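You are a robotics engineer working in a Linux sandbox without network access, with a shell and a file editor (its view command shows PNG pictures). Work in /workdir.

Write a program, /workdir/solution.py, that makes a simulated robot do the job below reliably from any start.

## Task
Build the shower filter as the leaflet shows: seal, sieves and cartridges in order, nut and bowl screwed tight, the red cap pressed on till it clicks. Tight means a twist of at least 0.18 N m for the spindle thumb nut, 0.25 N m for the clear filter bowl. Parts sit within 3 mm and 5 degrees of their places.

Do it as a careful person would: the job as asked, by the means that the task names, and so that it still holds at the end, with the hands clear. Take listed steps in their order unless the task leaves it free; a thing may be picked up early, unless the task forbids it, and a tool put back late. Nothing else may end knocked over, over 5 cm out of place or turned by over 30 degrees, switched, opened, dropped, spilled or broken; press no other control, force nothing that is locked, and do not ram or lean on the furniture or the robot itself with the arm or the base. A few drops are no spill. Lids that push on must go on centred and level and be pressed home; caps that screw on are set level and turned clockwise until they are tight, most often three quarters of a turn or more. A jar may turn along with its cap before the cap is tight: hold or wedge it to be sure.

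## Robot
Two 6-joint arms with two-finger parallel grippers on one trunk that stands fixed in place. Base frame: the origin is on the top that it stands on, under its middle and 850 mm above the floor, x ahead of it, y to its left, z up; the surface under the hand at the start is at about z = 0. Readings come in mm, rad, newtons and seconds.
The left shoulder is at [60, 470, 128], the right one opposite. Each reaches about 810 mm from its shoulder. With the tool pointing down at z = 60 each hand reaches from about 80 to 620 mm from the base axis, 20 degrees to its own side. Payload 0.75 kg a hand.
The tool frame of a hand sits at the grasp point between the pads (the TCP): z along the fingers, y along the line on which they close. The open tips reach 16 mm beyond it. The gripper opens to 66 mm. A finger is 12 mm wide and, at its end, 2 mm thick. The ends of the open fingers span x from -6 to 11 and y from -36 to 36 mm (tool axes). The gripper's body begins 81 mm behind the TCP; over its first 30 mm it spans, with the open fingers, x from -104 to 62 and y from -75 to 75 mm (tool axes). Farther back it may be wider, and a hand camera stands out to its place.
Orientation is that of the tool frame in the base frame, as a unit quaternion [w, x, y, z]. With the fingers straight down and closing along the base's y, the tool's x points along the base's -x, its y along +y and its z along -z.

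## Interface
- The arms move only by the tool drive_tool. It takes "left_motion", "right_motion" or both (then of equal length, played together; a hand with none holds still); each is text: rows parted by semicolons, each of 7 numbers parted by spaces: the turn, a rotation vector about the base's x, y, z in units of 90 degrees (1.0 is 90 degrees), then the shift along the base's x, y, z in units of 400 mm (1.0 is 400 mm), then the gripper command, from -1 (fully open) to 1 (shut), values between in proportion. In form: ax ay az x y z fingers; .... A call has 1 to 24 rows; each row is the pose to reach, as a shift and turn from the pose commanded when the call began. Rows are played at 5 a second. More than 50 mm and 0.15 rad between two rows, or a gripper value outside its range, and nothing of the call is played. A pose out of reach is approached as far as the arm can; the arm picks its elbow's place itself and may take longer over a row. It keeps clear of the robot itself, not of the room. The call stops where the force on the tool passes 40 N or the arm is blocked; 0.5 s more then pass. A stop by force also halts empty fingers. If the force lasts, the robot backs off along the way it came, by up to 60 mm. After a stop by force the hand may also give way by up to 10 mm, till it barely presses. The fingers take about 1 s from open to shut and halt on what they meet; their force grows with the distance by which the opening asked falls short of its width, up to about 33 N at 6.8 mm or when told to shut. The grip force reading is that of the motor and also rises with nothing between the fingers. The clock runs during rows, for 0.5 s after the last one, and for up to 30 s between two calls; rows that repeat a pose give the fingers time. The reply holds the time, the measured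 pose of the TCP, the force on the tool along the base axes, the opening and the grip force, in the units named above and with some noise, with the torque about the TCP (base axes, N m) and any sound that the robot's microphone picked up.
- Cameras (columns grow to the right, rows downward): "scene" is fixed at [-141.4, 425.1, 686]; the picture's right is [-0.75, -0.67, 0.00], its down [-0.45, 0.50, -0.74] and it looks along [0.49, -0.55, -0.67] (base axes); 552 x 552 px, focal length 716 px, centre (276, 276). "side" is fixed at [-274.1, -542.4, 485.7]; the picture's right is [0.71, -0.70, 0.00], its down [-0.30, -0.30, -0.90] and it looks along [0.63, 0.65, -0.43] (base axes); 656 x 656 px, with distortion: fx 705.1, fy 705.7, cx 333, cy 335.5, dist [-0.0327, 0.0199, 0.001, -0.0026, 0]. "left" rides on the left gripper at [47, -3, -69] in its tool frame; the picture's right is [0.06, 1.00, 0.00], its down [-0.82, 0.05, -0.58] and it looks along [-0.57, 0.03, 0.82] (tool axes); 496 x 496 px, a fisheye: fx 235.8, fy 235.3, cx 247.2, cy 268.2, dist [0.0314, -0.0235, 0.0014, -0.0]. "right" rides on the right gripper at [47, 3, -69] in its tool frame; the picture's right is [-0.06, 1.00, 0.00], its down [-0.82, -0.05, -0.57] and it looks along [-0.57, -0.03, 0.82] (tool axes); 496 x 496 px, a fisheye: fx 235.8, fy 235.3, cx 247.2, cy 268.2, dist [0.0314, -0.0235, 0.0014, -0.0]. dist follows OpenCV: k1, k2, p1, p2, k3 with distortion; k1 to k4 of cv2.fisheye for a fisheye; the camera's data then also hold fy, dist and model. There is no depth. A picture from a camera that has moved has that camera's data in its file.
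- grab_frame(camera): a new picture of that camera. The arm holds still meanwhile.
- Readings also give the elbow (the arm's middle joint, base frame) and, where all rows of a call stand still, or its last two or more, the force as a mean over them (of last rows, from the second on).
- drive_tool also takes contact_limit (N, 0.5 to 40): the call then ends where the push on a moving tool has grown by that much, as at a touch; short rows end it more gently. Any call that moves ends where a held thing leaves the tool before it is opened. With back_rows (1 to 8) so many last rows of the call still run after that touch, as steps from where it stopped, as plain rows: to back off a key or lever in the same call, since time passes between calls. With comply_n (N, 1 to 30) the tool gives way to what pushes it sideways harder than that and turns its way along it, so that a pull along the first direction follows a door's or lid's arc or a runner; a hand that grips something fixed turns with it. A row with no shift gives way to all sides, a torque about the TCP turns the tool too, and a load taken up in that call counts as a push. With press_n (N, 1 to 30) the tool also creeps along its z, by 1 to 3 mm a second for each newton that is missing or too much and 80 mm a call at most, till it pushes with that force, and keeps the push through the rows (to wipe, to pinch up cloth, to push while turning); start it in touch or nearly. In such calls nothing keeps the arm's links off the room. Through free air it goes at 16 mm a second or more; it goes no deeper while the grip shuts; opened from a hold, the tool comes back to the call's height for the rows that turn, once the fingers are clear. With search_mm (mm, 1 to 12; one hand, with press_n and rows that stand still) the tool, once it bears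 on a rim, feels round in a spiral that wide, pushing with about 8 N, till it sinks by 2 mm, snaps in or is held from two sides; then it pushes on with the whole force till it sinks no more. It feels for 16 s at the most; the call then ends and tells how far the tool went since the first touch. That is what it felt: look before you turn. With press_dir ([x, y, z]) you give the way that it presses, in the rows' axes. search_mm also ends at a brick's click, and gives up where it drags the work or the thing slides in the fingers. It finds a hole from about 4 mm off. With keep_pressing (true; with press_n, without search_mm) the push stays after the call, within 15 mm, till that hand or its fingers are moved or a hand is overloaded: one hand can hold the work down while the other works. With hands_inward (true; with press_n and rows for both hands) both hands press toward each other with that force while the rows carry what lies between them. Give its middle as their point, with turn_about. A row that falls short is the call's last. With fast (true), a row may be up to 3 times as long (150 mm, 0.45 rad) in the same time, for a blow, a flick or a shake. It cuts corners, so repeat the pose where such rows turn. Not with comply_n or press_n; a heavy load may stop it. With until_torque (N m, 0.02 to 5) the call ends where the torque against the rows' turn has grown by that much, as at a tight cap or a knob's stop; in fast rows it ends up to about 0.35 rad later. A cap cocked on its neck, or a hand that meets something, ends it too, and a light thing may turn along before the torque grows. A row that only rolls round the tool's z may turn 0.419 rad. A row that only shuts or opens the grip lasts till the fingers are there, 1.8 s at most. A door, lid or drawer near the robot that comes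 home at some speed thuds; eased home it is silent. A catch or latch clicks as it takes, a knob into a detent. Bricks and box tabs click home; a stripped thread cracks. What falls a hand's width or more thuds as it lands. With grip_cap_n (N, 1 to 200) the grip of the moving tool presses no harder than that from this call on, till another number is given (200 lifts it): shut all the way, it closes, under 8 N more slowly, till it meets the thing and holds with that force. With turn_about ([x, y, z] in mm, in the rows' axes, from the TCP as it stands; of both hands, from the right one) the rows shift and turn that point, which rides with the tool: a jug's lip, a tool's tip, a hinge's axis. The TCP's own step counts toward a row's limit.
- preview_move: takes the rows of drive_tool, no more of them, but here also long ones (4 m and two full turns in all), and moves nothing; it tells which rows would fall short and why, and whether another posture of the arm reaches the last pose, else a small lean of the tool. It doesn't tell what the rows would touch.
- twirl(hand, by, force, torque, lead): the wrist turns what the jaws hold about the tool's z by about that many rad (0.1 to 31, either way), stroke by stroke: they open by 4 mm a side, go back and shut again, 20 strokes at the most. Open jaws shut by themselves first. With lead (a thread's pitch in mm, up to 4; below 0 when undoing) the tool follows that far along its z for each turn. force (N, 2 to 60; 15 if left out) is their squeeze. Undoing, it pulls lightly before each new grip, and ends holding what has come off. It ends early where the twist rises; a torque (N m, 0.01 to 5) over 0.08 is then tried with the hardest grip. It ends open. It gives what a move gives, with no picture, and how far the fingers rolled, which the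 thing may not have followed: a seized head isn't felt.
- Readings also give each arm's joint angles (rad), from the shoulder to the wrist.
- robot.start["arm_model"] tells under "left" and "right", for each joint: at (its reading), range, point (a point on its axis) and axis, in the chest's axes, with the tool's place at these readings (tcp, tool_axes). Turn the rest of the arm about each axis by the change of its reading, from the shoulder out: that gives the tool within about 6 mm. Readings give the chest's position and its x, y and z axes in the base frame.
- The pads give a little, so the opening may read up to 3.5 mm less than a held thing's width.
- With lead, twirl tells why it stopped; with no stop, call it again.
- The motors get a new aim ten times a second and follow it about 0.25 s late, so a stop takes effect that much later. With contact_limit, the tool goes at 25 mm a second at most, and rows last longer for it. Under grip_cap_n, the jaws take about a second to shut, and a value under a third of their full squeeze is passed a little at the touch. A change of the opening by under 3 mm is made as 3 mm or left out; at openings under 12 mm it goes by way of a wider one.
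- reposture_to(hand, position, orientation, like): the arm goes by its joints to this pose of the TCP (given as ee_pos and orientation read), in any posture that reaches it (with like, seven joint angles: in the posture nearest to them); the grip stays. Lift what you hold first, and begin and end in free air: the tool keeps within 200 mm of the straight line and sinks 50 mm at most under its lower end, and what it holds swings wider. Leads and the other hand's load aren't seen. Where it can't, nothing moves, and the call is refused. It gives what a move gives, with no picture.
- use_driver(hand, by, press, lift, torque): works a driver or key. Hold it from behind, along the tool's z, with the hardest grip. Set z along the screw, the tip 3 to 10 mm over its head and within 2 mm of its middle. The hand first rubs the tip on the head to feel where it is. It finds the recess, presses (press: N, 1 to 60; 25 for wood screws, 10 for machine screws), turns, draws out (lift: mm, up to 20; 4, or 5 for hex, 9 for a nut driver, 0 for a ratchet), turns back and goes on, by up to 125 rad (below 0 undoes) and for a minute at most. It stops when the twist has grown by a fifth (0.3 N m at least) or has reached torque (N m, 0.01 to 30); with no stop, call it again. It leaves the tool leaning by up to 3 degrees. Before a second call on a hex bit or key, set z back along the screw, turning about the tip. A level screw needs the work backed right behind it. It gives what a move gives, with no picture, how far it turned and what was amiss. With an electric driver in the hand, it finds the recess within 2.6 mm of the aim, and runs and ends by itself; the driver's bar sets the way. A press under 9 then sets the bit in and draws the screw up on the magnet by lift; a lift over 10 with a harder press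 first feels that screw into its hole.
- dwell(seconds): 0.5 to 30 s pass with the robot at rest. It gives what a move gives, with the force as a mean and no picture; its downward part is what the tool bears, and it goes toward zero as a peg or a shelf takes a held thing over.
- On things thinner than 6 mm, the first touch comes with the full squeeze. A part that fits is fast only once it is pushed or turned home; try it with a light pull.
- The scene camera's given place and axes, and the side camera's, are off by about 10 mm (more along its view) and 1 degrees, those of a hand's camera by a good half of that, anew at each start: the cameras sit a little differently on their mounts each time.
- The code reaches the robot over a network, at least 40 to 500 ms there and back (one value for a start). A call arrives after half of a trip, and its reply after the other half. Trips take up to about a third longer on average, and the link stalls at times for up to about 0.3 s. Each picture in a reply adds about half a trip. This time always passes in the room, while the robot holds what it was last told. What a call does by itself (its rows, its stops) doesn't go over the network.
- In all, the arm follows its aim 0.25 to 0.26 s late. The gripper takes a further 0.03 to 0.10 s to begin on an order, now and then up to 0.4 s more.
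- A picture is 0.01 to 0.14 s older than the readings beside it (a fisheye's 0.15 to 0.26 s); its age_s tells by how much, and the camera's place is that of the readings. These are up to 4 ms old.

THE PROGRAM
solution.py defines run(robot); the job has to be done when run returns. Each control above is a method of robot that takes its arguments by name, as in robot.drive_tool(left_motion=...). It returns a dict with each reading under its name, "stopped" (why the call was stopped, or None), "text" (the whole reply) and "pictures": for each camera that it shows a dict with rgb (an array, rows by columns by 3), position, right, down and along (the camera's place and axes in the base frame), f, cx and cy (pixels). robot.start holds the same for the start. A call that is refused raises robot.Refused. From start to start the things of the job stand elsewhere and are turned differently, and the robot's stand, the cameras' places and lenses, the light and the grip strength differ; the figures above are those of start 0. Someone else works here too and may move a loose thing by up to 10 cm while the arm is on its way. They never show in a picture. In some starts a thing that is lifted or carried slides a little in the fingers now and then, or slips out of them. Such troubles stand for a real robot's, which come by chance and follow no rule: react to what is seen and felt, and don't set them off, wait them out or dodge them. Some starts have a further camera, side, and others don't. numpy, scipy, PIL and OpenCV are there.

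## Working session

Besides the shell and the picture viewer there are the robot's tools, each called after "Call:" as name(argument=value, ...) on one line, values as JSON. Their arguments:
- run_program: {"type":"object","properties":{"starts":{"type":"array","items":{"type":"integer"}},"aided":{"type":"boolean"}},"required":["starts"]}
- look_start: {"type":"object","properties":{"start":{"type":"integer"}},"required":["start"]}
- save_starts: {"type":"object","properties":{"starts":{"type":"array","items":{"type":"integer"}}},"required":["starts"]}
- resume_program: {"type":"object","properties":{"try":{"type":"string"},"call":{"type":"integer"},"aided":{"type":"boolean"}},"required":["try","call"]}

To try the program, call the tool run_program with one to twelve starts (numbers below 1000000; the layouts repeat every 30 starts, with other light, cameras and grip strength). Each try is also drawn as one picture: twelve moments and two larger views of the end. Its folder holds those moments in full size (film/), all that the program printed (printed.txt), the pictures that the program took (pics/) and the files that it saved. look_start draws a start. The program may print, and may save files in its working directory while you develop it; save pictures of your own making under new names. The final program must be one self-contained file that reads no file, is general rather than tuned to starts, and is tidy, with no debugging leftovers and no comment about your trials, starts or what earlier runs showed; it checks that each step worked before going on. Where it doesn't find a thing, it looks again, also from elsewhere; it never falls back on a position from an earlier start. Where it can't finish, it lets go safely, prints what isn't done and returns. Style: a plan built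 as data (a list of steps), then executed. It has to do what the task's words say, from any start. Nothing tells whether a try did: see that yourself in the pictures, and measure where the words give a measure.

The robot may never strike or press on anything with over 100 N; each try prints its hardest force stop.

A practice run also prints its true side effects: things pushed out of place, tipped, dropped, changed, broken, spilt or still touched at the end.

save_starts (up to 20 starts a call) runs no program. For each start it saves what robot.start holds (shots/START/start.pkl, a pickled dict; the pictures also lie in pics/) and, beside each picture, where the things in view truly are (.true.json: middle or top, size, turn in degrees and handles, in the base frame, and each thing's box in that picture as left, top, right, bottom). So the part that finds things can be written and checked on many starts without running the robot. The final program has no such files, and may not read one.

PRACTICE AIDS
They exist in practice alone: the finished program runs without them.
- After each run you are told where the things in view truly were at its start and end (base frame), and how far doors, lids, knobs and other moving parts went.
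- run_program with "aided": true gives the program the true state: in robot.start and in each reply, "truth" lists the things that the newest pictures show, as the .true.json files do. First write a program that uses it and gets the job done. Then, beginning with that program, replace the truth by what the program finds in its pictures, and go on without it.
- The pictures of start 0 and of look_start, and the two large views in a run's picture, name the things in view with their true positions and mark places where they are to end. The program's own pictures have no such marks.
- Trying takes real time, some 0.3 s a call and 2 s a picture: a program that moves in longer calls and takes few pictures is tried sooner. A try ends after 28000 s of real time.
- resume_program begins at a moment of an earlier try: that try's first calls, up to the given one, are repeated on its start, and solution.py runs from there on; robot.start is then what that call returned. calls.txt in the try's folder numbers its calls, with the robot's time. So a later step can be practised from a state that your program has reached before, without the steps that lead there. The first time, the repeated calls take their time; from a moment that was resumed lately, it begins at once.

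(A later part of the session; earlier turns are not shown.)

```bash
cd /workdir && cat src/c_arm.py src/d_shape.py
```

```text
# ---------------------------------------------------------------- arms

class Arm:
    """One arm: its calibration, and moves that make up for the joints' friction.

    Poses handed in and out are true poses of the tool, not the motors' readings.
    """

    EASING = (1, 1, 0.85, 0.7, 0.55, 0.4, 0.3, 0.2, 0.13, 0.07, 0.03, 0)

    def __init__(self, robot, name):
        self.robot, self.name = robot, name
        self.chain, self.real = Chain(robot.start, name), RealChain(robot.start, name)
        self.side = 1 if name == "left" else -1
        self.band = vec(2.5, 17, 5, 3, 3, 1.5) / 1000
        self.sag = vec(0, 19, 3, 0, 3, 0) / 1000
        self.fingers, self.heard = -1.0, ""
        self.read(robot.start)
        self.aim = self.q - self.sag
        picture = robot.start["pictures"][name]
        self.eye = (picture["position"] - self.chain.tcp) @ self.chain.tool
        self.eye_axes = self.given_axes = self.chain.tool.T @ camera_axes(picture)

    def read(self, reply):
        self.reply = reply
        self.heard += f" {reply['heard']}" if reply.get("heard") else ""
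        self.opening = reply[self.name + "_gripper_width"]
        q = np.array(reply[self.name + "_joint angles"])[Chain.USED]
        J = self.chain.jacobian(q)[:3]
        miss = reply[self.name + "_ee_pos"] - self.chain.pose(q)[0]
        self.q = q + J.T @ np.linalg.solve(J @ J.T + 4000 * np.eye(3), miss)

    def pose(self):
        return self.real.pose(self.q)

    def view(self, picture):
        R = camera_axes(picture) @ self.given_axes.T
        q = self.chain.solve(np.array(self.reply[self.name + "_ee_pos"]), R, self.q)
        return View(picture, self, self.q if q is None else q)

    def look(self):
        self.read(self.robot.dwell(seconds=0.5))
        return self.view(self.robot.grab_frame(camera=self.name)["pictures"][self.name])

    def path(self, poses, step=25.0, start=None):
        """Joint readings along straight lines through these poses, or None if out of reach."""
        q = self.q if start is None else start
        p0, R0 = self.real.pose(q)
        path = []
        for p, R in poses:
            rotvec = turn_between(R0, R)
            count = int(max(1, np.ceil(max(norm(p - p0) / step, norm(rotvec) / 0.09))))
            for share in np.arange(1, count + 1) / count:
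                q = self.real.solve(p0 + (p - p0) * share, turn(rotvec * share) @ R0, q)
                if q is None:
                    return None
                path.append(q)
            p0, R0 = p, R
        return path

    def play(self, aims, **options):
        """Send the motors through these joint aims."""
        poses = [self.chain.pose(self.aim)]
        for aim in aims:
            (p0, R0), (p, R) = poses[-1], self.chain.pose(aim)
            rotvec = turn_between(R0, R)
            count = int(max(1, np.ceil(max(norm(p - p0) / 45, norm(rotvec) / 0.14))))
            poses += [(p0 + (p - p0) * s, turn(rotvec * s) @ R0) for s in np.arange(1, count + 1) / count]
        for first in range(0, len(poses) - 1, 22):
            p0, R0 = poses[first]
            rows = [[*turn_between(R0, R) / (np.pi / 2), *(p - p0) / 400, self.fingers]
                    for p, R in poses[first + 1:first + 23]]
            text = "; ".join(" ".join(f"{value:.6f}" for value in row) for row in rows)
            self.read(self.robot.drive_tool(**{self.name + "_motion": text}, **options))
            if self.reply["stopped"] or "out of reach" in self.reply["text"]:
                self.aim = self.q - self.sag
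                raise Mishap(self.reply["stopped"] or f"the {self.name} hand fell short")
        self.aim = aims[-1].copy()

    def reset_aim(self):
        """Give the motors an aim that is known exactly; the rows of a move only add to it."""
        self.aim = self.q - self.sag
        p, R = self.chain.pose(self.aim)
        x, y, z, w = Rotation.from_matrix(R).as_quat()
        self.read(self.robot.reposture_to(hand=self.name, position=p.tolist(), orientation=[w, x, y, z],
                                          like=np.insert(self.aim, 2, 0).tolist()))

    def follow(self, path, free=True, **options):
        """Take the joints along a path, each aim set ahead by that joint's friction.

        A move through free air also teaches how the joints sag and rub.
        """
        rubbing, last, run, aims = np.zeros(6), self.q, np.zeros(6), []
        for q in path:
            way = np.where(np.abs(q - last) > 2e-4, np.sign(q - last), rubbing)
            run = np.where(way == rubbing, run, 0) + np.abs(q - last)
            rubbing, last = way, q
            aims.append(q - self.sag + rubbing * self.band)
        self.play(aims, **options)
        if free:
            miss = np.clip(self.q - last, -0.015, 0.015) * (run > 0.01)
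            self.sag += 0.3 * miss
            self.band = np.maximum(self.band - 0.1 * miss * rubbing, 0.001)

    def go(self, *poses, step=25.0, **options):
        path = self.path(poses, step)
        if path is None:
            raise Mishap(f"the {self.name} hand cannot reach {np.round(poses[-1][0])}")
        self.follow(path + path[-1:] * (step > 10), **options)

    def settle(self, p, R, tolerance=0.5):
        """Come to a pose precisely, from above and with every joint sliding as it arrives."""
        goal, above = self.real.solve(p, R, self.q), self.real.solve(p + UP * 8, R, self.q)
        if goal is None or above is None:
            raise Mishap(f"the {self.name} hand cannot reach {np.round(p)}")
        back = np.sign(above - goal) * np.maximum(np.abs(above - goal), 0.011)
        for attempt in range(10):
            self.follow([goal + back * share for share in self.EASING])
            miss = self.pose()[0] - p
            if norm(miss * vec(1, 1, 0.4)) < tolerance * (1 + attempt / 10):
                break

    def roll(self, by, **options):
        """Roll the wrist alone, clockwise from behind; returns False if a rising twist ends it."""
        aim = self.aim
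        try:
            self.play([np.r_[aim[:5], aim[5] + by]], **options)
        except Mishap as trouble:
            if "torque" not in str(trouble):
                raise
            self.aim = np.r_[aim[:5], self.q[5]]
            return False
        return True

    def relax(self):
        """Aim the motors at where the joints are, so that they do not creep on."""
        self.play([self.q - self.sag])

    def spread(self, opening):
        """Have the fingers go to this opening during the next move."""
        self.fingers = float(np.clip(1 - opening / 33, -1, 1))

    def set_fingers(self, opening, force=None):
        self.relax()
        self.spread(opening)
        self.play([self.aim] * 3, **({} if force is None else {"grip_cap_n": force}))

    def push(self):
        """The force with which the hand presses down."""
        return self.reply[self.name + "_contact_force"][2]

    def twist(self):
        """The torque with which the hand turns clockwise, seen from above."""
        return self.reply[self.name + "_moment"][2]

    def radial(self, place):
        """The heading from the arm's foot to a place."""
        return np.arctan2(*(place - self.chain.points[0])[1::-1])


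def camera_axes(picture):
    return Rotation.from_matrix(np.array([picture[k] for k in ("right", "down", "along")]).T).as_matrix()


# ---------------------------------------------------------------- round things

NEAR, FAR, BOTH = (0.0,), (np.pi,), (0.0, np.pi)
STANDING = vec(3, 3, 0.3, 1e-4, 1e-4, 1e-4)
PORT_HEIGHT, FLANGE_TOP, BOSS_TOP, SPINDLE_TOP = 15.0, 30.0, 44.0, 142.0


class Shape:
    """A round thing's visible lines.

    rims are (radius, height, halves, shade), with shade 1 where the inside is the brighter
    side, -1 the darker, 0 either. walls and solids are (radius, low, high); solids hide lines.
    """

    def __init__(self, rims=(), walls=(), solids=()):
        self.rims, self.walls, self.solids = list(rims), list(walls), list(solids)

    def __add__(self, other):
        return Shape(self.rims + other.rims, self.walls + other.walls, self.solids + other.solids)

    def raised(self, z):
        walls, solids = ([(r, low + z, high + z) for r, low, high in part] for part in (self.walls, self.solids))
        return Shape([(r, height + z, *rest) for r, height, *rest in self.rims], walls, solids)

    def cover(self):
        """The shape as something that only hides other things."""
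        return Shape(solids=self.solids)

    def hides(self, points, eye):
        """Whether the solids hide these points from the eye, all in the shape's own axes."""
        ray, hidden = eye - points, np.zeros(len(points), bool)
        nearest = -(points * ray)[:, :2].sum(1) / (norm(ray[:, :2]) ** 2 + 1e-9)
        for radius, low, high in self.solids:
            ends = np.sort((vec(low + 0.6, high - 0.6) - points[:, 2:]) / (ray[:, 2:] + 1e-9)).clip(0, 1)
            closest = points + ray * nearest.clip(*ends.T)[:, None]
            hidden |= (ends[:, 1] > ends[:, 0]) & (norm(closest[:, :2]) < radius - 0.9)
        return hidden

    def outline(self, foot, axis, eye):
        """Points, tangents, shades and line numbers of what the eye sees, in runs of four."""
        up = (eye - foot) @ axis
        away = max(norm(eye - foot - up * axis), 1e-3)
        front = (eye - foot - up * axis) / away
        rows = [np.zeros((0, 8))]
        for k, (radius, height, halves, shade) in enumerate(self.rims):
            count = 4 * int(np.clip(radius * 0.4, 2, 8))
            for middle in halves:
                if middle == 0 or (up - height) * radius > 0.8 * away:
                    out = flat(middle + np.pi * ((np.arange(count) + 0.5) / count - 0.5))
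                    rows.append(np.c_[radius * out + height * UP, np.cross(UP, out), [[shade, k]] * count])
        for k, (radius, low, high) in enumerate(self.walls, len(self.rims)):
            count = 4 * int(np.clip((high - low) / 8, 1, 8))
            for sign in (1, -1) if away > 1.5 * radius else ():
                points = radius * flat(sign * np.arccos(radius / away)) + np.linspace(low, high, count)[:, None] * UP
                rows.append(np.c_[points, [[0, 0, sign, 0, k]] * count])
        rows = np.vstack(rows)
        hidden = self.hides(rows[:, :3], vec(away, 0, up)).reshape(-1, 4).any(1)
        rows, axes = rows[~np.repeat(hidden, 4)], np.array([front, np.cross(axis, front), axis])
        return foot + rows[:, :3] @ axes, rows[:, 3:6] @ axes, rows[:, 6], rows[:, 7].astype(int)


def colour_step(inside, outside, shade):
    """The strength of an edge between two colours, nil where the wrong side is the brighter."""
    step = inside - outside
    return norm(step) / np.sqrt((inside + outside).sum(-1) + 60) * 25 * (shade * step.sum(-1) >= 0)


def lattice(reach, step, axes=np.eye(3)):
    """Shifts on a grid within reach along each of the axes."""
    ticks = [np.arange(-(r // s), r // s + 1) * s for r, s in zip(reach, step * np.ones(3))]
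    return np.stack(np.meshgrid(*ticks), -1).reshape(-1, 3) @ axes.T


def outline_scores(view, shape, foot, axis, shifts):
    """How well a shape's outline shows in a picture, for each of these shifts."""
    points, tangents, shades, _ = shape.outline(foot, axis, view.eye)
    if not len(points):
        return np.zeros(len(shifts))
    normal = view.across(points, tangents)[1]
    uv = view.pixels(points + shifts[:, None])
    a, b = (view.sample(uv + k * normal).reshape(len(uv), -1, 4, 3).mean(2) for k in (-1.2, 1.2))
    step = colour_step(a, b, shades[::4]) * view.shows(uv).reshape(len(uv), -1, 4).all(2)
    return (step / (step + 25)).mean(1)


def fit(views, shape, foot, axis, spread, reaches=(2.5, 2, 1.5, 1.5)):
    """Fit a shape to its edges: its foot, its axis and the share of its outline that agrees.

    spread is how far the shift and the turn may be off along the base's axes.
    """
    prior, change = np.diag(np.asarray(spread, float) ** -2.0), np.zeros(6)
    for reach in reaches:
        place, along = foot + change[:3], turn(change[3:]) @ axis
        H, b, agree = prior.copy(), prior @ change, []
        for view in views:
            points, tangents, shades, _ = shape.outline(place, along, view.eye)
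            if not len(points):
                continue
            seen = view.shows(view.pixels(points))
            planes, score, _ = view.edges(points, tangents, reach, lambda a, b: colour_step(a, b, shades[:, None]))
            miss, slopes = view.misses(points, planes)
            weight = seen * score ** 2 / (score ** 2 + 20 ** 2) * cauchy(miss, reach / 3) / 0.7 ** 2
            J = np.hstack([slopes, np.cross(points - place, slopes)])
            H, b = H + J.T * weight @ J, b + J.T @ (weight * miss)
            agree += list(((score > 6) & (np.abs(miss) < 0.8))[seen])
        change -= np.linalg.solve(H, b)
    return foot + change[:3], turn(change[3:]) @ axis, np.sum(agree) / max(len(agree), 12)


def match(views, shape, foot, axis, shifts, spread, tries=3):
    """Fit a shape from the shifts at which its outline shows best, and keep the best fit."""
    scores = sum(outline_scores(view, shape, foot, axis, shifts) for view in views)
    fits = []
    for _ in range(tries):
        best = shifts[scores.argmax()]
        fits.append(fit(views, shape, foot + best, axis, spread))
        scores[norm(shifts - best) < 1.9] = -1
    return max(fits, key=lambda found: found[2])


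def drum(height, chamfer):
    """A plain round part with a hole for the spindle."""
    return Shape([(18 - chamfer / 2, height, NEAR, 1), (18 - chamfer, height, FAR, 0), (4.2, height, BOTH, -1),
                  (17.9, 0, NEAR, 0)], [(18, 1, height - 1)], [(18, 0, height)])


SEAL_SHAPE = Shape([(27.2, 4.9, FAR, -1), (27.2, 0.3, NEAR, -1), (22.4, 4.9, NEAR, 1), (22.4, 0.2, FAR, 1)])
NUT_SHAPE = Shape([(13, 13.9, BOTH, 0), (3.7, 14, BOTH, -1), (12.5, 4.6, NEAR, 0), (7.5, 0, NEAR, 0)],
                  [(12.8, 5, 13)], [(13, 4, 14), (7.5, 0, 4.6)])
BOWL_SHAPE = Shape([(27.8, 1.4, NEAR, 0), (24.7, 114.7, FAR, -1), (8.5, 118.5, NEAR, 1), (8.8, 121.3, FAR, 1),
                    (4.1, 130, BOTH, 0)], [(28.2, 1, 13), (25.5, 20, 108), (4.7, 123, 129)],
                   [(27.5, 0, 14), (8.7, 118, 121.5), (4.7, 121, 130)])
CAP_SHAPE = Shape([(8.9, 12.8, BOTH, 0), (8.6, 0.3, NEAR, 0)], [(8.7, 1, 12)], [(8.8, 0, 16)])
HEAD_SHAPE = Shape([(30.7, 30.8, BOTH, 0), (20.8, 44.7, BOTH, 0), (3.1, 142, BOTH, 0)], [(3.8, 48, 141)],
                   [(21.5, 30, 44), (4.5, 44, 141)])
```

```bash
cd /workdir && cat src/e_scene.py src/f_cell.py
```

```text
# ---------------------------------------------------------------- finding the parts

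CELL, SIGHT, SURE = 2.0, 360.0, 0.5
TABLE = lattice((240, 460, 0), CELL).reshape(461, 241, 3) + vec(280, 0, 0)


def tint(rgb):
    """Redness, blueness and brightness on a log scale."""
    r, g, b = np.moveaxis(rgb + 10, -1, 0)
    return np.log(np.stack([r / g, b / g, (r + g + b) / 3], -1))


def tints(view, points):
    """The tints at these points against that of the table, and whether the points show."""
    uv = view.pixels(TABLE[::6, ::6])
    table = view.sample(uv)[view.shows(uv)]
    uv = view.pixels(points)
    return tint(view.sample(uv)) - tint(np.median(table[warmth(table) > 10], 0)), view.shows(uv)


@dataclass(eq=False)
class Part:
    """A loose round part. Its face is the ring (inner, outer, height) that shows its colour."""

    name: str
    shape: Shape
    radius: float
    height: float
    face: tuple
    colour: tuple
    leeway: tuple = (0.08, 0.1, 0.3)
    supports: tuple = (0.0, TRAY_FLOOR)

    def likeness(self, tints):
        return np.exp(-0.5 * (((tints - self.colour) / self.leeway) ** 2).sum(-1))

    def looks_right(self, view, foot):
        """How well the colour of the face fits, with the part standing here."""
        inner, outer, height = self.face
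        ring = flat(np.arange(24) * np.pi / 12) * (inner + outer) / 2
        colours, seen = tints(view, foot + UP * height + ring)
        return np.percentile(self.likeness(colours)[seen], 70) if seen.sum() > 5 else 0.0

    def spots(self, view, count=4):
        """Where a picture shows patches of this part's colour and size, the best first."""
        inner, outer, height = self.face
        colours, seen = tints(view, TABLE + UP * (height + TRAY_FLOOR))
        r = norm(lattice((40, 40, 0), CELL)).reshape(41, 41)
        face, around = (r >= inner) & (r <= outer), np.abs(r - self.radius - 6) < 3
        kernel = face / face.sum() - 0.7 * around / around.sum()
        score = cv2.filter2D((self.likeness(colours) * seen).astype(np.float32), -1, kernel)
        peaks = (score == cv2.dilate(score, np.ones((11, 11)))) & (score > 0.08)
        peaks &= norm(TABLE - view.eye) < SIGHT
        return TABLE[peaks][np.argsort(-score[peaks])[:count]] + UP * TRAY_FLOOR


SEAL = Part("seal ring", SEAL_SHAPE, 27.5, 5, (23, 27, 7), (-0.3, 0.3, -1.0), (0.15, 0.12, 0.35),
            (0.0, TRAY_FLOOR, 11.0))
LOWER_SIEVE = Part("lower sieve", drum(8, -0.1), 18, 8, (6, 16, 8), (-0.2, 0.33, -0.05))
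UPPER_SIEVE = replace(LOWER_SIEVE, name="upper sieve")
WHITE = Part("white cartridge", drum(22, 0.6), 18, 22, (6, 16, 22), (-0.2, 0.32, 0.4), (0.08, 0.1, 0.22))
BLACK = replace(WHITE, name="black cartridge", colour=(-0.19, 0.33, -0.85), leeway=(0.08, 0.1, 0.3))
ORANGE = replace(WHITE, name="orange cartridge", colour=(0.3, -0.24, 0.0), leeway=(0.1, 0.13, 0.3))
NUT = Part("thumb nut", NUT_SHAPE, 13.5, 14, (5, 11, 14), (-0.03, -0.38, -0.06), (0.16, 0.22, 0.45))
BOWL = Part("bowl", BOWL_SHAPE, 27.5, 130, (22, 27, 8), (-0.68, 0.48, -0.9), (0.2, 0.14, 0.35))
CAP = Part("red cap", CAP_SHAPE, 9, 16, (0, 7, 13), (0.6, 0.3, -0.5), (0.22, 0.13, 0.4))
HEAD = Part("filter head", HEAD_SHAPE, 31, SPINDLE_TOP, (21, 30, 29), (-0.2, 0.32, -0.5), (0.1, 0.12, 0.9), (0.0,))
PARTS = (SEAL, LOWER_SIEVE, WHITE, BLACK, ORANGE, UPPER_SIEVE, NUT, BOWL, CAP)


def hand_points(opening):
    """Points on and in the gripper and the wrist, in tool axes."""
    def taper(near, far, counts):
        boxes = np.linspace(near, far, counts[2])
        return np.array([(x, y, z) for x0, x1, y0, y1, z in boxes
                         for x in np.linspace(x0, x1, counts[0]) for y in np.linspace(y0, y1, counts[1])])

    finger = np.vstack([taper((-1, 9, 0, 3, 16), (-18, 18, 0, 19, -25), (4, 2, 8)),
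                        taper((-18, 18, 0, 19, -25), (-30, 25, 0, 42, -80), (4, 3, 6))]) + vec(0, opening / 2, 0)
    return np.vstack([finger, finger * vec(1, -1, 1),
                      taper((35, 64, -20, 20, -58), (35, 64, -20, 20, -80), (3, 4, 2)),
                      taper((-104, 62, -75, 75, -81), (-104, 62, -75, 75, -111), (12, 11, 2)),
                      taper((-45, 45, -45, 45, -125), (-45, 45, -45, 45, -240), (6, 6, 8))])


class Scene:
    """Where the head and the loose parts stand, and at what heights the others sit on the head."""

    def __init__(self, trays=()):
        self.trays, self.places, self.fitted, self.ports = trays, {}, {}, -np.pi / 2

    @property
    def head(self):
        return self.places[HEAD]

    @property
    def loose(self):
        return [part for part in PARTS if part not in self.fitted]

    @property
    def tallest(self):
        return max([SPINDLE_TOP] + [z + part.height for part, z in self.fitted.items()])

    def shape(self, part):
        return self.assembly() if part is HEAD else part.shape

    def assembly(self, but=None):
        """The head with what sits on it; an edge that two parts share counts once."""
        shape, feet = HEAD_SHAPE, {part: z for part, z in self.fitted.items() if part is not but}
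        for part, z in feet.items():
            piece = part.shape.raised(z)
            piece.rims = [rim for rim in piece.rims if rim[0] < 15 or rim[1] == z or rim[1] not in feet.values()]
            shape += piece
        return shape

    def confirm(self, views, part, near, reach=6):
        """How sure it is that the part stands about here, and just where."""
        found, ray = [], near + UP * part.face[2] - views[0].eye
        for z in part.supports:
            start = near + ray * (z - near[2]) / ray[2] * (part is not HEAD)
            foot, _, share = match(views, self.shape(part), at_height(start, z), UP,
                                   lattice((reach, reach, 0), 0.8), STANDING, 2)
            colour = max(part.looks_right(view, foot) for view in views)
            found.append((share * colour ** 0.25, at_height(foot, z)))
        return max(found, key=lambda item: item[0])

    def in_sight(self, view, part):
        rim = self.places[part] + UP * part.face[2] + flat(np.arange(8) * np.pi / 4) * part.radius
        return norm(rim - view.eye).max() < SIGHT and view.shows(view.pixels(rim)).mean() > 0.8

    def find(self, view, part):
        """Look for a part where it last stood, then all over the picture; returns whether it shows."""
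        found = [(0.0, None)]
        if part in self.places and self.in_sight(view, part):
            found.append(self.confirm([view], part, self.places[part]))
        if found[-1][0] < SURE + 0.15:
            taken = [(place, other.radius + part.radius - 8) for other, place in self.places.items()
                     if other is not part and (other.colour == part.colour or other is HEAD)]
            for spot in part.spots(view):
                if all(norm((spot - place)[:2]) > room for place, room in taken):
                    sureness, foot = self.confirm([view], part, spot)
                    found.append((sureness - 0.05, foot))
        sureness, foot = max(found, key=lambda item: item[0])
        say('   find', part.name, round(sureness, 2), foot, len(found))  # dbg
        if sureness > SURE:
            self.places[part] = foot
        return sureness > SURE

    def review(self, view, but=None):
        """Bring the places of the things that a picture should show up to date."""
        for part in [HEAD] + self.loose:
            if part is not but and (part not in self.places or self.in_sight(view, part)):
                self.find(view, part)

    def find_ports(self, views):
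        """Find the heading of the head's brass ports, the one from its left port to its middle."""
        headings = np.radians(np.arange(-180, 0, 1.0))
        along, across = flat(headings)[:, None], flat(headings + np.pi / 2)[:, None]
        spots = lattice((3, 9, 0), (3, 1.5, 1)) + vec(44, 0, 0)
        points = spots[:, :1] * along + spots[:, 1:2] * across
        score = 0
        for view in views:
            colours, seen = tints(view, self.head + UP * PORT_HEIGHT + np.hstack([points, -points]))
            score += (np.clip(-colours[..., 1] - 0.15, 0, 0.3) * seen).mean(1)
        self.ports = headings[score.argmax()]

    def clearance(self, points, but=None):
        """How far these points stay from the head, the trays' rims and the loose parts."""
        posts = [(self.places[part], part.radius, self.places[part][2] + part.height)
                 for part in self.loose if part in self.places and part is not but]
        if but is not HEAD:
            posts += [(self.head, 31, BOSS_TOP), (self.head, 28 if BOWL in self.fitted else 19, self.tallest)]
            posts += [(self.head + flat(self.ports) * r, 13, 28) for r in (-40, 40)]
        gaps = [np.maximum(norm((points - place)[:, :2]) - radius, points[:, 2] - top) for place, radius, top in posts]
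        for tray in self.trays:
            beyond = (np.abs((points - at_height(tray, 0)) @ turn(UP * tray[2]))[:, :2] - TRAY_HALF).max(1)
            gaps.append(np.maximum(np.abs(beyond + 2) - 2, points[:, 2] - TRAY_RIM))
        return np.min(gaps)


# ---------------------------------------------------------------- both arms at the table

TIP = vec(8.7, 0, 16)


@dataclass
class Grip:
    """A way to take a part. Its foot lies at offset (ahead, left, up) from the fingertips' corner."""

    lean: float
    opening: float
    force: float
    offset: tuple
    widths: tuple

    def foot(self):
        return TIP + vec(*self.offset) @ attitude(0.0, self.lean)


class Hold:
    """A part in a hand, with its foot and its axis in tool axes."""

    def __init__(self, arm, part, grip, origin):
        self.arm, self.part, self.grip, self.origin = arm, part, grip, origin
        p, self.attitude = arm.pose()
        self.foot, self.axis = (origin - p) @ self.attitude, UP @ self.attitude
        self.foot[1] = grip.foot()[1]

    def pose(self, place, R):
        """The tool pose, close to R, that has the part upright with its foot at a place."""
        R = turn(np.cross(R @ self.axis, UP)) @ R
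        return place - R @ self.foot, R

    def place(self):
        p, R = self.arm.pose()
        return p + R @ self.foot

    def cover(self):
        return self.part.shape.cover().raised(self.place()[2])

    def measure(self, views):
        """See how the part sits in the fingers; the first picture is the holding hand's own."""
        tcp, R = views[0].tcp, views[0].tool
        for reach in (4, 14):
            foot, axis, share = match(views, self.part.shape, tcp + R @ self.foot, R @ self.axis,
                                      lattice((reach, 1, reach), 0.6, R), [3, 3, 3, 0.08, 0.08, 0.08])
            if share > 0.6:
                break
        say('   in hand', (foot - tcp) @ R, 'change', (foot - tcp) @ R - self.foot, (axis @ R - self.axis) * 57.3, round(share, 2), self.arm.opening)  # dbg
        if share < 0.35 or not self.grip.widths[0] < self.arm.opening < self.grip.widths[1]:
            raise Mishap(f"the {self.part.name} does not sit in the fingers as it should")
        self.foot, self.axis = (foot - tcp) @ R, axis @ R


class Cell:
    """Both arms at the table: calibrating, looking, travelling and picking up."""

    CALIBRATION = ((10, 70, 230, 0.6, 0, 0), (0, 110, 200, 0, 0.6, 0), (-30, 0, 190, -0.3, 0.3, 0.7),
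                   (20, -20, 200, 0.5, 0.1, -0.6), (-20, 20, 190, 0, 0, 0))
    LOOKOUTS = ((260, 190), (220, 40), (330, 80), (140, 200), (330, 300), (180, 330))

    def __init__(self, robot):
        self.robot, self.scene, self.hold = robot, Scene(), None
        self.left, self.right = self.arms = [Arm(robot, hand) for hand in HANDS]
        self.first_views = [arm.view(robot.start["pictures"][arm.name]) for arm in self.arms]
        for view in self.first_views:
            find_mount(view)

    def other(self, arm):
        return self.right if arm is self.left else self.left

    def calibrate(self):
        """Find how the arms and their cameras really stand, and where everything lies."""
        for arm in self.arms:
            arm.reset_aim()
        self.park(self.right)
        views, trays = list(self.first_views), []
        for arm, view in zip(self.arms, self.first_views):
            trays.append(self.seek_tray(arm, view))
            for ahead, inward, z, swing, lean, roll in self.CALIBRATION:
                p = at_height(trays[-1], z) + vec(ahead, -arm.side * inward, 0)
                self.travel(arm, p, attitude(arm.radial(p) + swing * arm.side, lean, roll))
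                views.append(arm.look())
            self.park(arm)
        survey = Survey(self.arms, trays)
        survey.add(views, (30, 20, 12, 6, 3, 2))
        say('trays', survey.trays, [survey.agreement(view) for view in views])  # dbg
        if np.median([survey.agreement(view) for view in views]) < 50:
            raise Mishap("the trays do not show well enough to calibrate the arms")
        self.scene = Scene(survey.trays)
        for view in (views[1], views[0], views[-5], views[2], views[-1], views[6]):
            self.scene.review(view)
        self.locate(HEAD)
        for arm in self.arms:
            self.watch(arm)
            survey.add([arm.look()])
        self.inspect()
        say('places', {p.name: f for p, f in self.scene.places.items()})  # dbg

    def seek_tray(self, arm, view):
        tray = find_tray(view, arm.side)
        for x, y in self.LOOKOUTS:
            if tray is None:
                self.look_from(arm, vec(x, y * arm.side, 0))
                tray = find_tray(arm.look(), arm.side)
        if tray is None:
            raise Mishap(f"no tray shows on the {arm.name}")
        return tray

    def travel(self, arm, p, R, hang=25.0):
        """Go to a pose over the top of everything; the hand's load hangs so far below its TCP."""
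        safe = self.scene.tallest + 14 + hang
        p0, R0 = arm.pose()
        poses = [(at_height(p0, safe), R0)] * int(p0[2] < safe - 6) + [(at_height(p, safe), R)] * int(p[2] < safe - 6)
        arm.go(*poses, (p, R))

    def park(self, arm):
        arm.spread(66)
        self.travel(arm, vec(200, 330 * arm.side, 260), attitude(-0.8 * arm.side))

    def make_room(self, arm, place):
        """Park the other hand if it is in this one's way at a place."""
        if norm((self.other(arm).pose()[0] - place)[:2]) < 180:
            self.park(self.other(arm))

    def look_from(self, arm, place):
        arm.spread(66)
        self.make_room(arm, place)
        self.travel(arm, at_height(place, 210), attitude(arm.radial(place), 0.3))

    def facing(self, arm):
        """A hand's heading at the head: the two hands see it from about square to each other."""
        return arm.radial(self.scene.head) - (0.4 if arm is self.right else 0.0)

    def watch(self, arm, away=110):
        """Post an empty hand where its camera sees the head from the side."""
        heading = self.facing(arm) + (0.15 if arm is self.left else 0.0)
        p = at_height(self.scene.head, self.scene.tallest + 38) - flat(heading) * away
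        if norm(arm.pose()[0] - p) > 20 or arm.opening < 60:
            arm.spread(66)
            self.travel(arm, p, attitude(heading, 0.6))

    def look_both(self, arm):
        """Pictures from this hand and from the other one, which has this hand in its way."""
        own, other = arm.look(), self.other(arm).look()
        other.facing = own
        return [own, other]

    def inspect(self):
        """Look at the head with both empty hands; returns the pictures."""
        for _ in range(3):
            for arm in self.arms:
                self.watch(arm)
            views = [arm.look() for arm in self.arms]
            if self.follow_head(views):
                return views
        raise Mishap("the head does not show clearly")

    def locate(self, part, afresh=False):
        """Where a part stands; if that is not known, look for it all over the table."""
        if part in self.scene.places and not afresh:
            return self.scene.places[part]
        side = np.sign(self.scene.places.get(part, -np.ones(3))[1])
        for arm in sorted(self.arms, key=lambda arm: arm.side != side):
            if self.hold and self.hold.arm is arm:
                continue
            for x, y in self.LOOKOUTS:
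                self.look_from(arm, vec(x, y * arm.side, 0))
                if self.scene.find(arm.look(), part):
                    return self.scene.places[part]
        raise Mishap(f"the {part.name} is nowhere to be seen")

    def track_head(self, views, cover=Shape()):
        """Measure the head's place in these pictures, where cover may hide some of it."""
        scene, shape = self.scene, self.scene.assembly() + cover
        foot, _, share = match(views, shape, scene.head, UP, lattice((12, 12, 0), 0.8), STANDING * vec(1, 1, 3, 1, 1, 1))
        say('   head', foot, 'moved', foot - scene.head, round(share, 2))  # dbg
        if share > 0.38:
            scene.places[HEAD] = at_height(foot, 0)
        return share > 0.38

    def follow_head(self, views, cover=Shape()):
        """Find the head wherever it stands now; returns whether that is about where it stood."""
        before = self.scene.head
        if self.track_head(views, cover):
            return True
        if not any(self.scene.find(view, HEAD) for view in views):
            self.locate(HEAD, afresh=True)
        say('   head went', self.scene.head - before)  # dbg
        return False

    def choose_grasp(self, part, grip, foot):
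        """The hand and the tool pose that take a part with the most room around them."""
        points, grasps = hand_points(grip.opening), []
        for arm in self.arms:
            natural = arm.radial(foot) - (0.5 if arm is self.right and grip.lean else 0.0)
            for swing in (0, -0.3, 0.3, -0.6, 0.6, -0.9, 0.9, -1.3, 1.3):
                R = attitude(natural + swing, grip.lean)
                p = foot - R @ grip.foot()
                room = self.scene.clearance(p + points @ R.T, but=part)
                grasps.append((min(room, 8) - 2 * abs(swing) - 4 * (arm.side * (foot[1] + 60) < 0), arm, p, R))
        for _, arm, p, R in sorted(grasps, key=lambda grasp: -grasp[0]):
            if arm.path([(at_height(p, max(p[2] + 60, 190)), R), (p, R)]):
                return arm, p, R
        raise Mishap(f"the {part.name} is out of reach")

    def approach(self, part, grip):
        """Bring a hand to just over a part, following it if it has been moved."""
        scene, lost = self.scene, False
        for _ in range(6):
            foot = self.locate(part, afresh=lost)
            arm, p, R = self.choose_grasp(part, grip, foot)
            self.make_room(arm, foot)
            arm.spread(66)
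            self.travel(arm, at_height(p + R[:, 0] * part.height * 0.6, max(p[2] + 90, scene.tallest + 38)), R)
            above = arm.look()
            scene.review(above, but=part)
            lost = not scene.find(above, part)
            if lost or norm((scene.places[part] - foot)[:2]) > 12:
                continue
            chosen, p, R = self.choose_grasp(part, grip, scene.places[part])
            if chosen is not arm:
                continue
            arm.go((at_height(p, arm.pose()[0][2]), R), (p + UP * 45, R))
            near = arm.look()
            sureness, foot = scene.confirm([near, above], part, scene.places[part])
            say('  close up', part.name, foot, foot - scene.places[part], round(sureness, 2))  # dbg
            if sureness > SURE - 0.1 and fit([near], part.shape, foot, UP, STANDING)[2] > 0.3:
                scene.places[part] = foot
                return arm, foot - R @ grip.foot(), R
        raise Mishap(f"the {part.name} does not show clearly")

    def pick(self, part, grip):
        """Take a part, lift it and see that it is in the hand."""
        arm, p, R = self.approach(part, grip)
        arm.spread(grip.opening)
        arm.settle(p + UP * 22, R, 0.7)
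        arm.go((p + UP * 8, R), step=4)
        arm.go((p, R), step=2, free=False)
        state(arm, 'down', p)  # dbg
        arm.set_fingers(0, grip.force)
        state(arm, 'shut', p)  # dbg
        self.hold = Hold(arm, part, grip, self.scene.places[part])
        arm.go((p + UP * 15, R), step=5)
        arm.go((p + UP * 45, R))
        self.hold.measure([arm.look()])
        return self.hold

    def put_back(self, hold):
        """Stand a held part where it was taken."""
        arm = hold.arm
        p, R = hold.pose(hold.origin + UP, hold.attitude)
        self.make_room(arm, p)
        self.travel(arm, p + UP * 25, R, hang=p[2] + 20)
        for height in range(20, -1, -4):
            arm.go((p + UP * height, R), step=2, free=False)
            if arm.push() > 6 and arm.pose()[0][2] > p[2] + height + 2:
                break
        self.let_go(arm, hold.grip.opening)

    def let_go(self, arm, opening):
        """Open the fingers and draw the hand out, upward and back."""
        arm.set_fingers(opening)
        if self.hold and self.hold.arm is arm:
            self.hold = None
        p, R = arm.pose()
        arm.go((p + UP * 5, R), (p + UP * 45 - R[:, 2] * vec(55, 55, 0), R), step=8)

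    def recover(self):
        """After a mishap: put back what is still held, and free both hands."""
        for arm in reversed(self.arms):
            if self.hold and self.hold.arm is arm and arm.opening > self.hold.grip.widths[0]:
                p, R = arm.pose()
                arm.go((p + UP * 12, R), step=4, free=False)
            else:
                self.let_go(arm, min(arm.opening + 16, 66))
            arm.reset_aim()
        if self.hold:
            self.put_back(self.hold)
```

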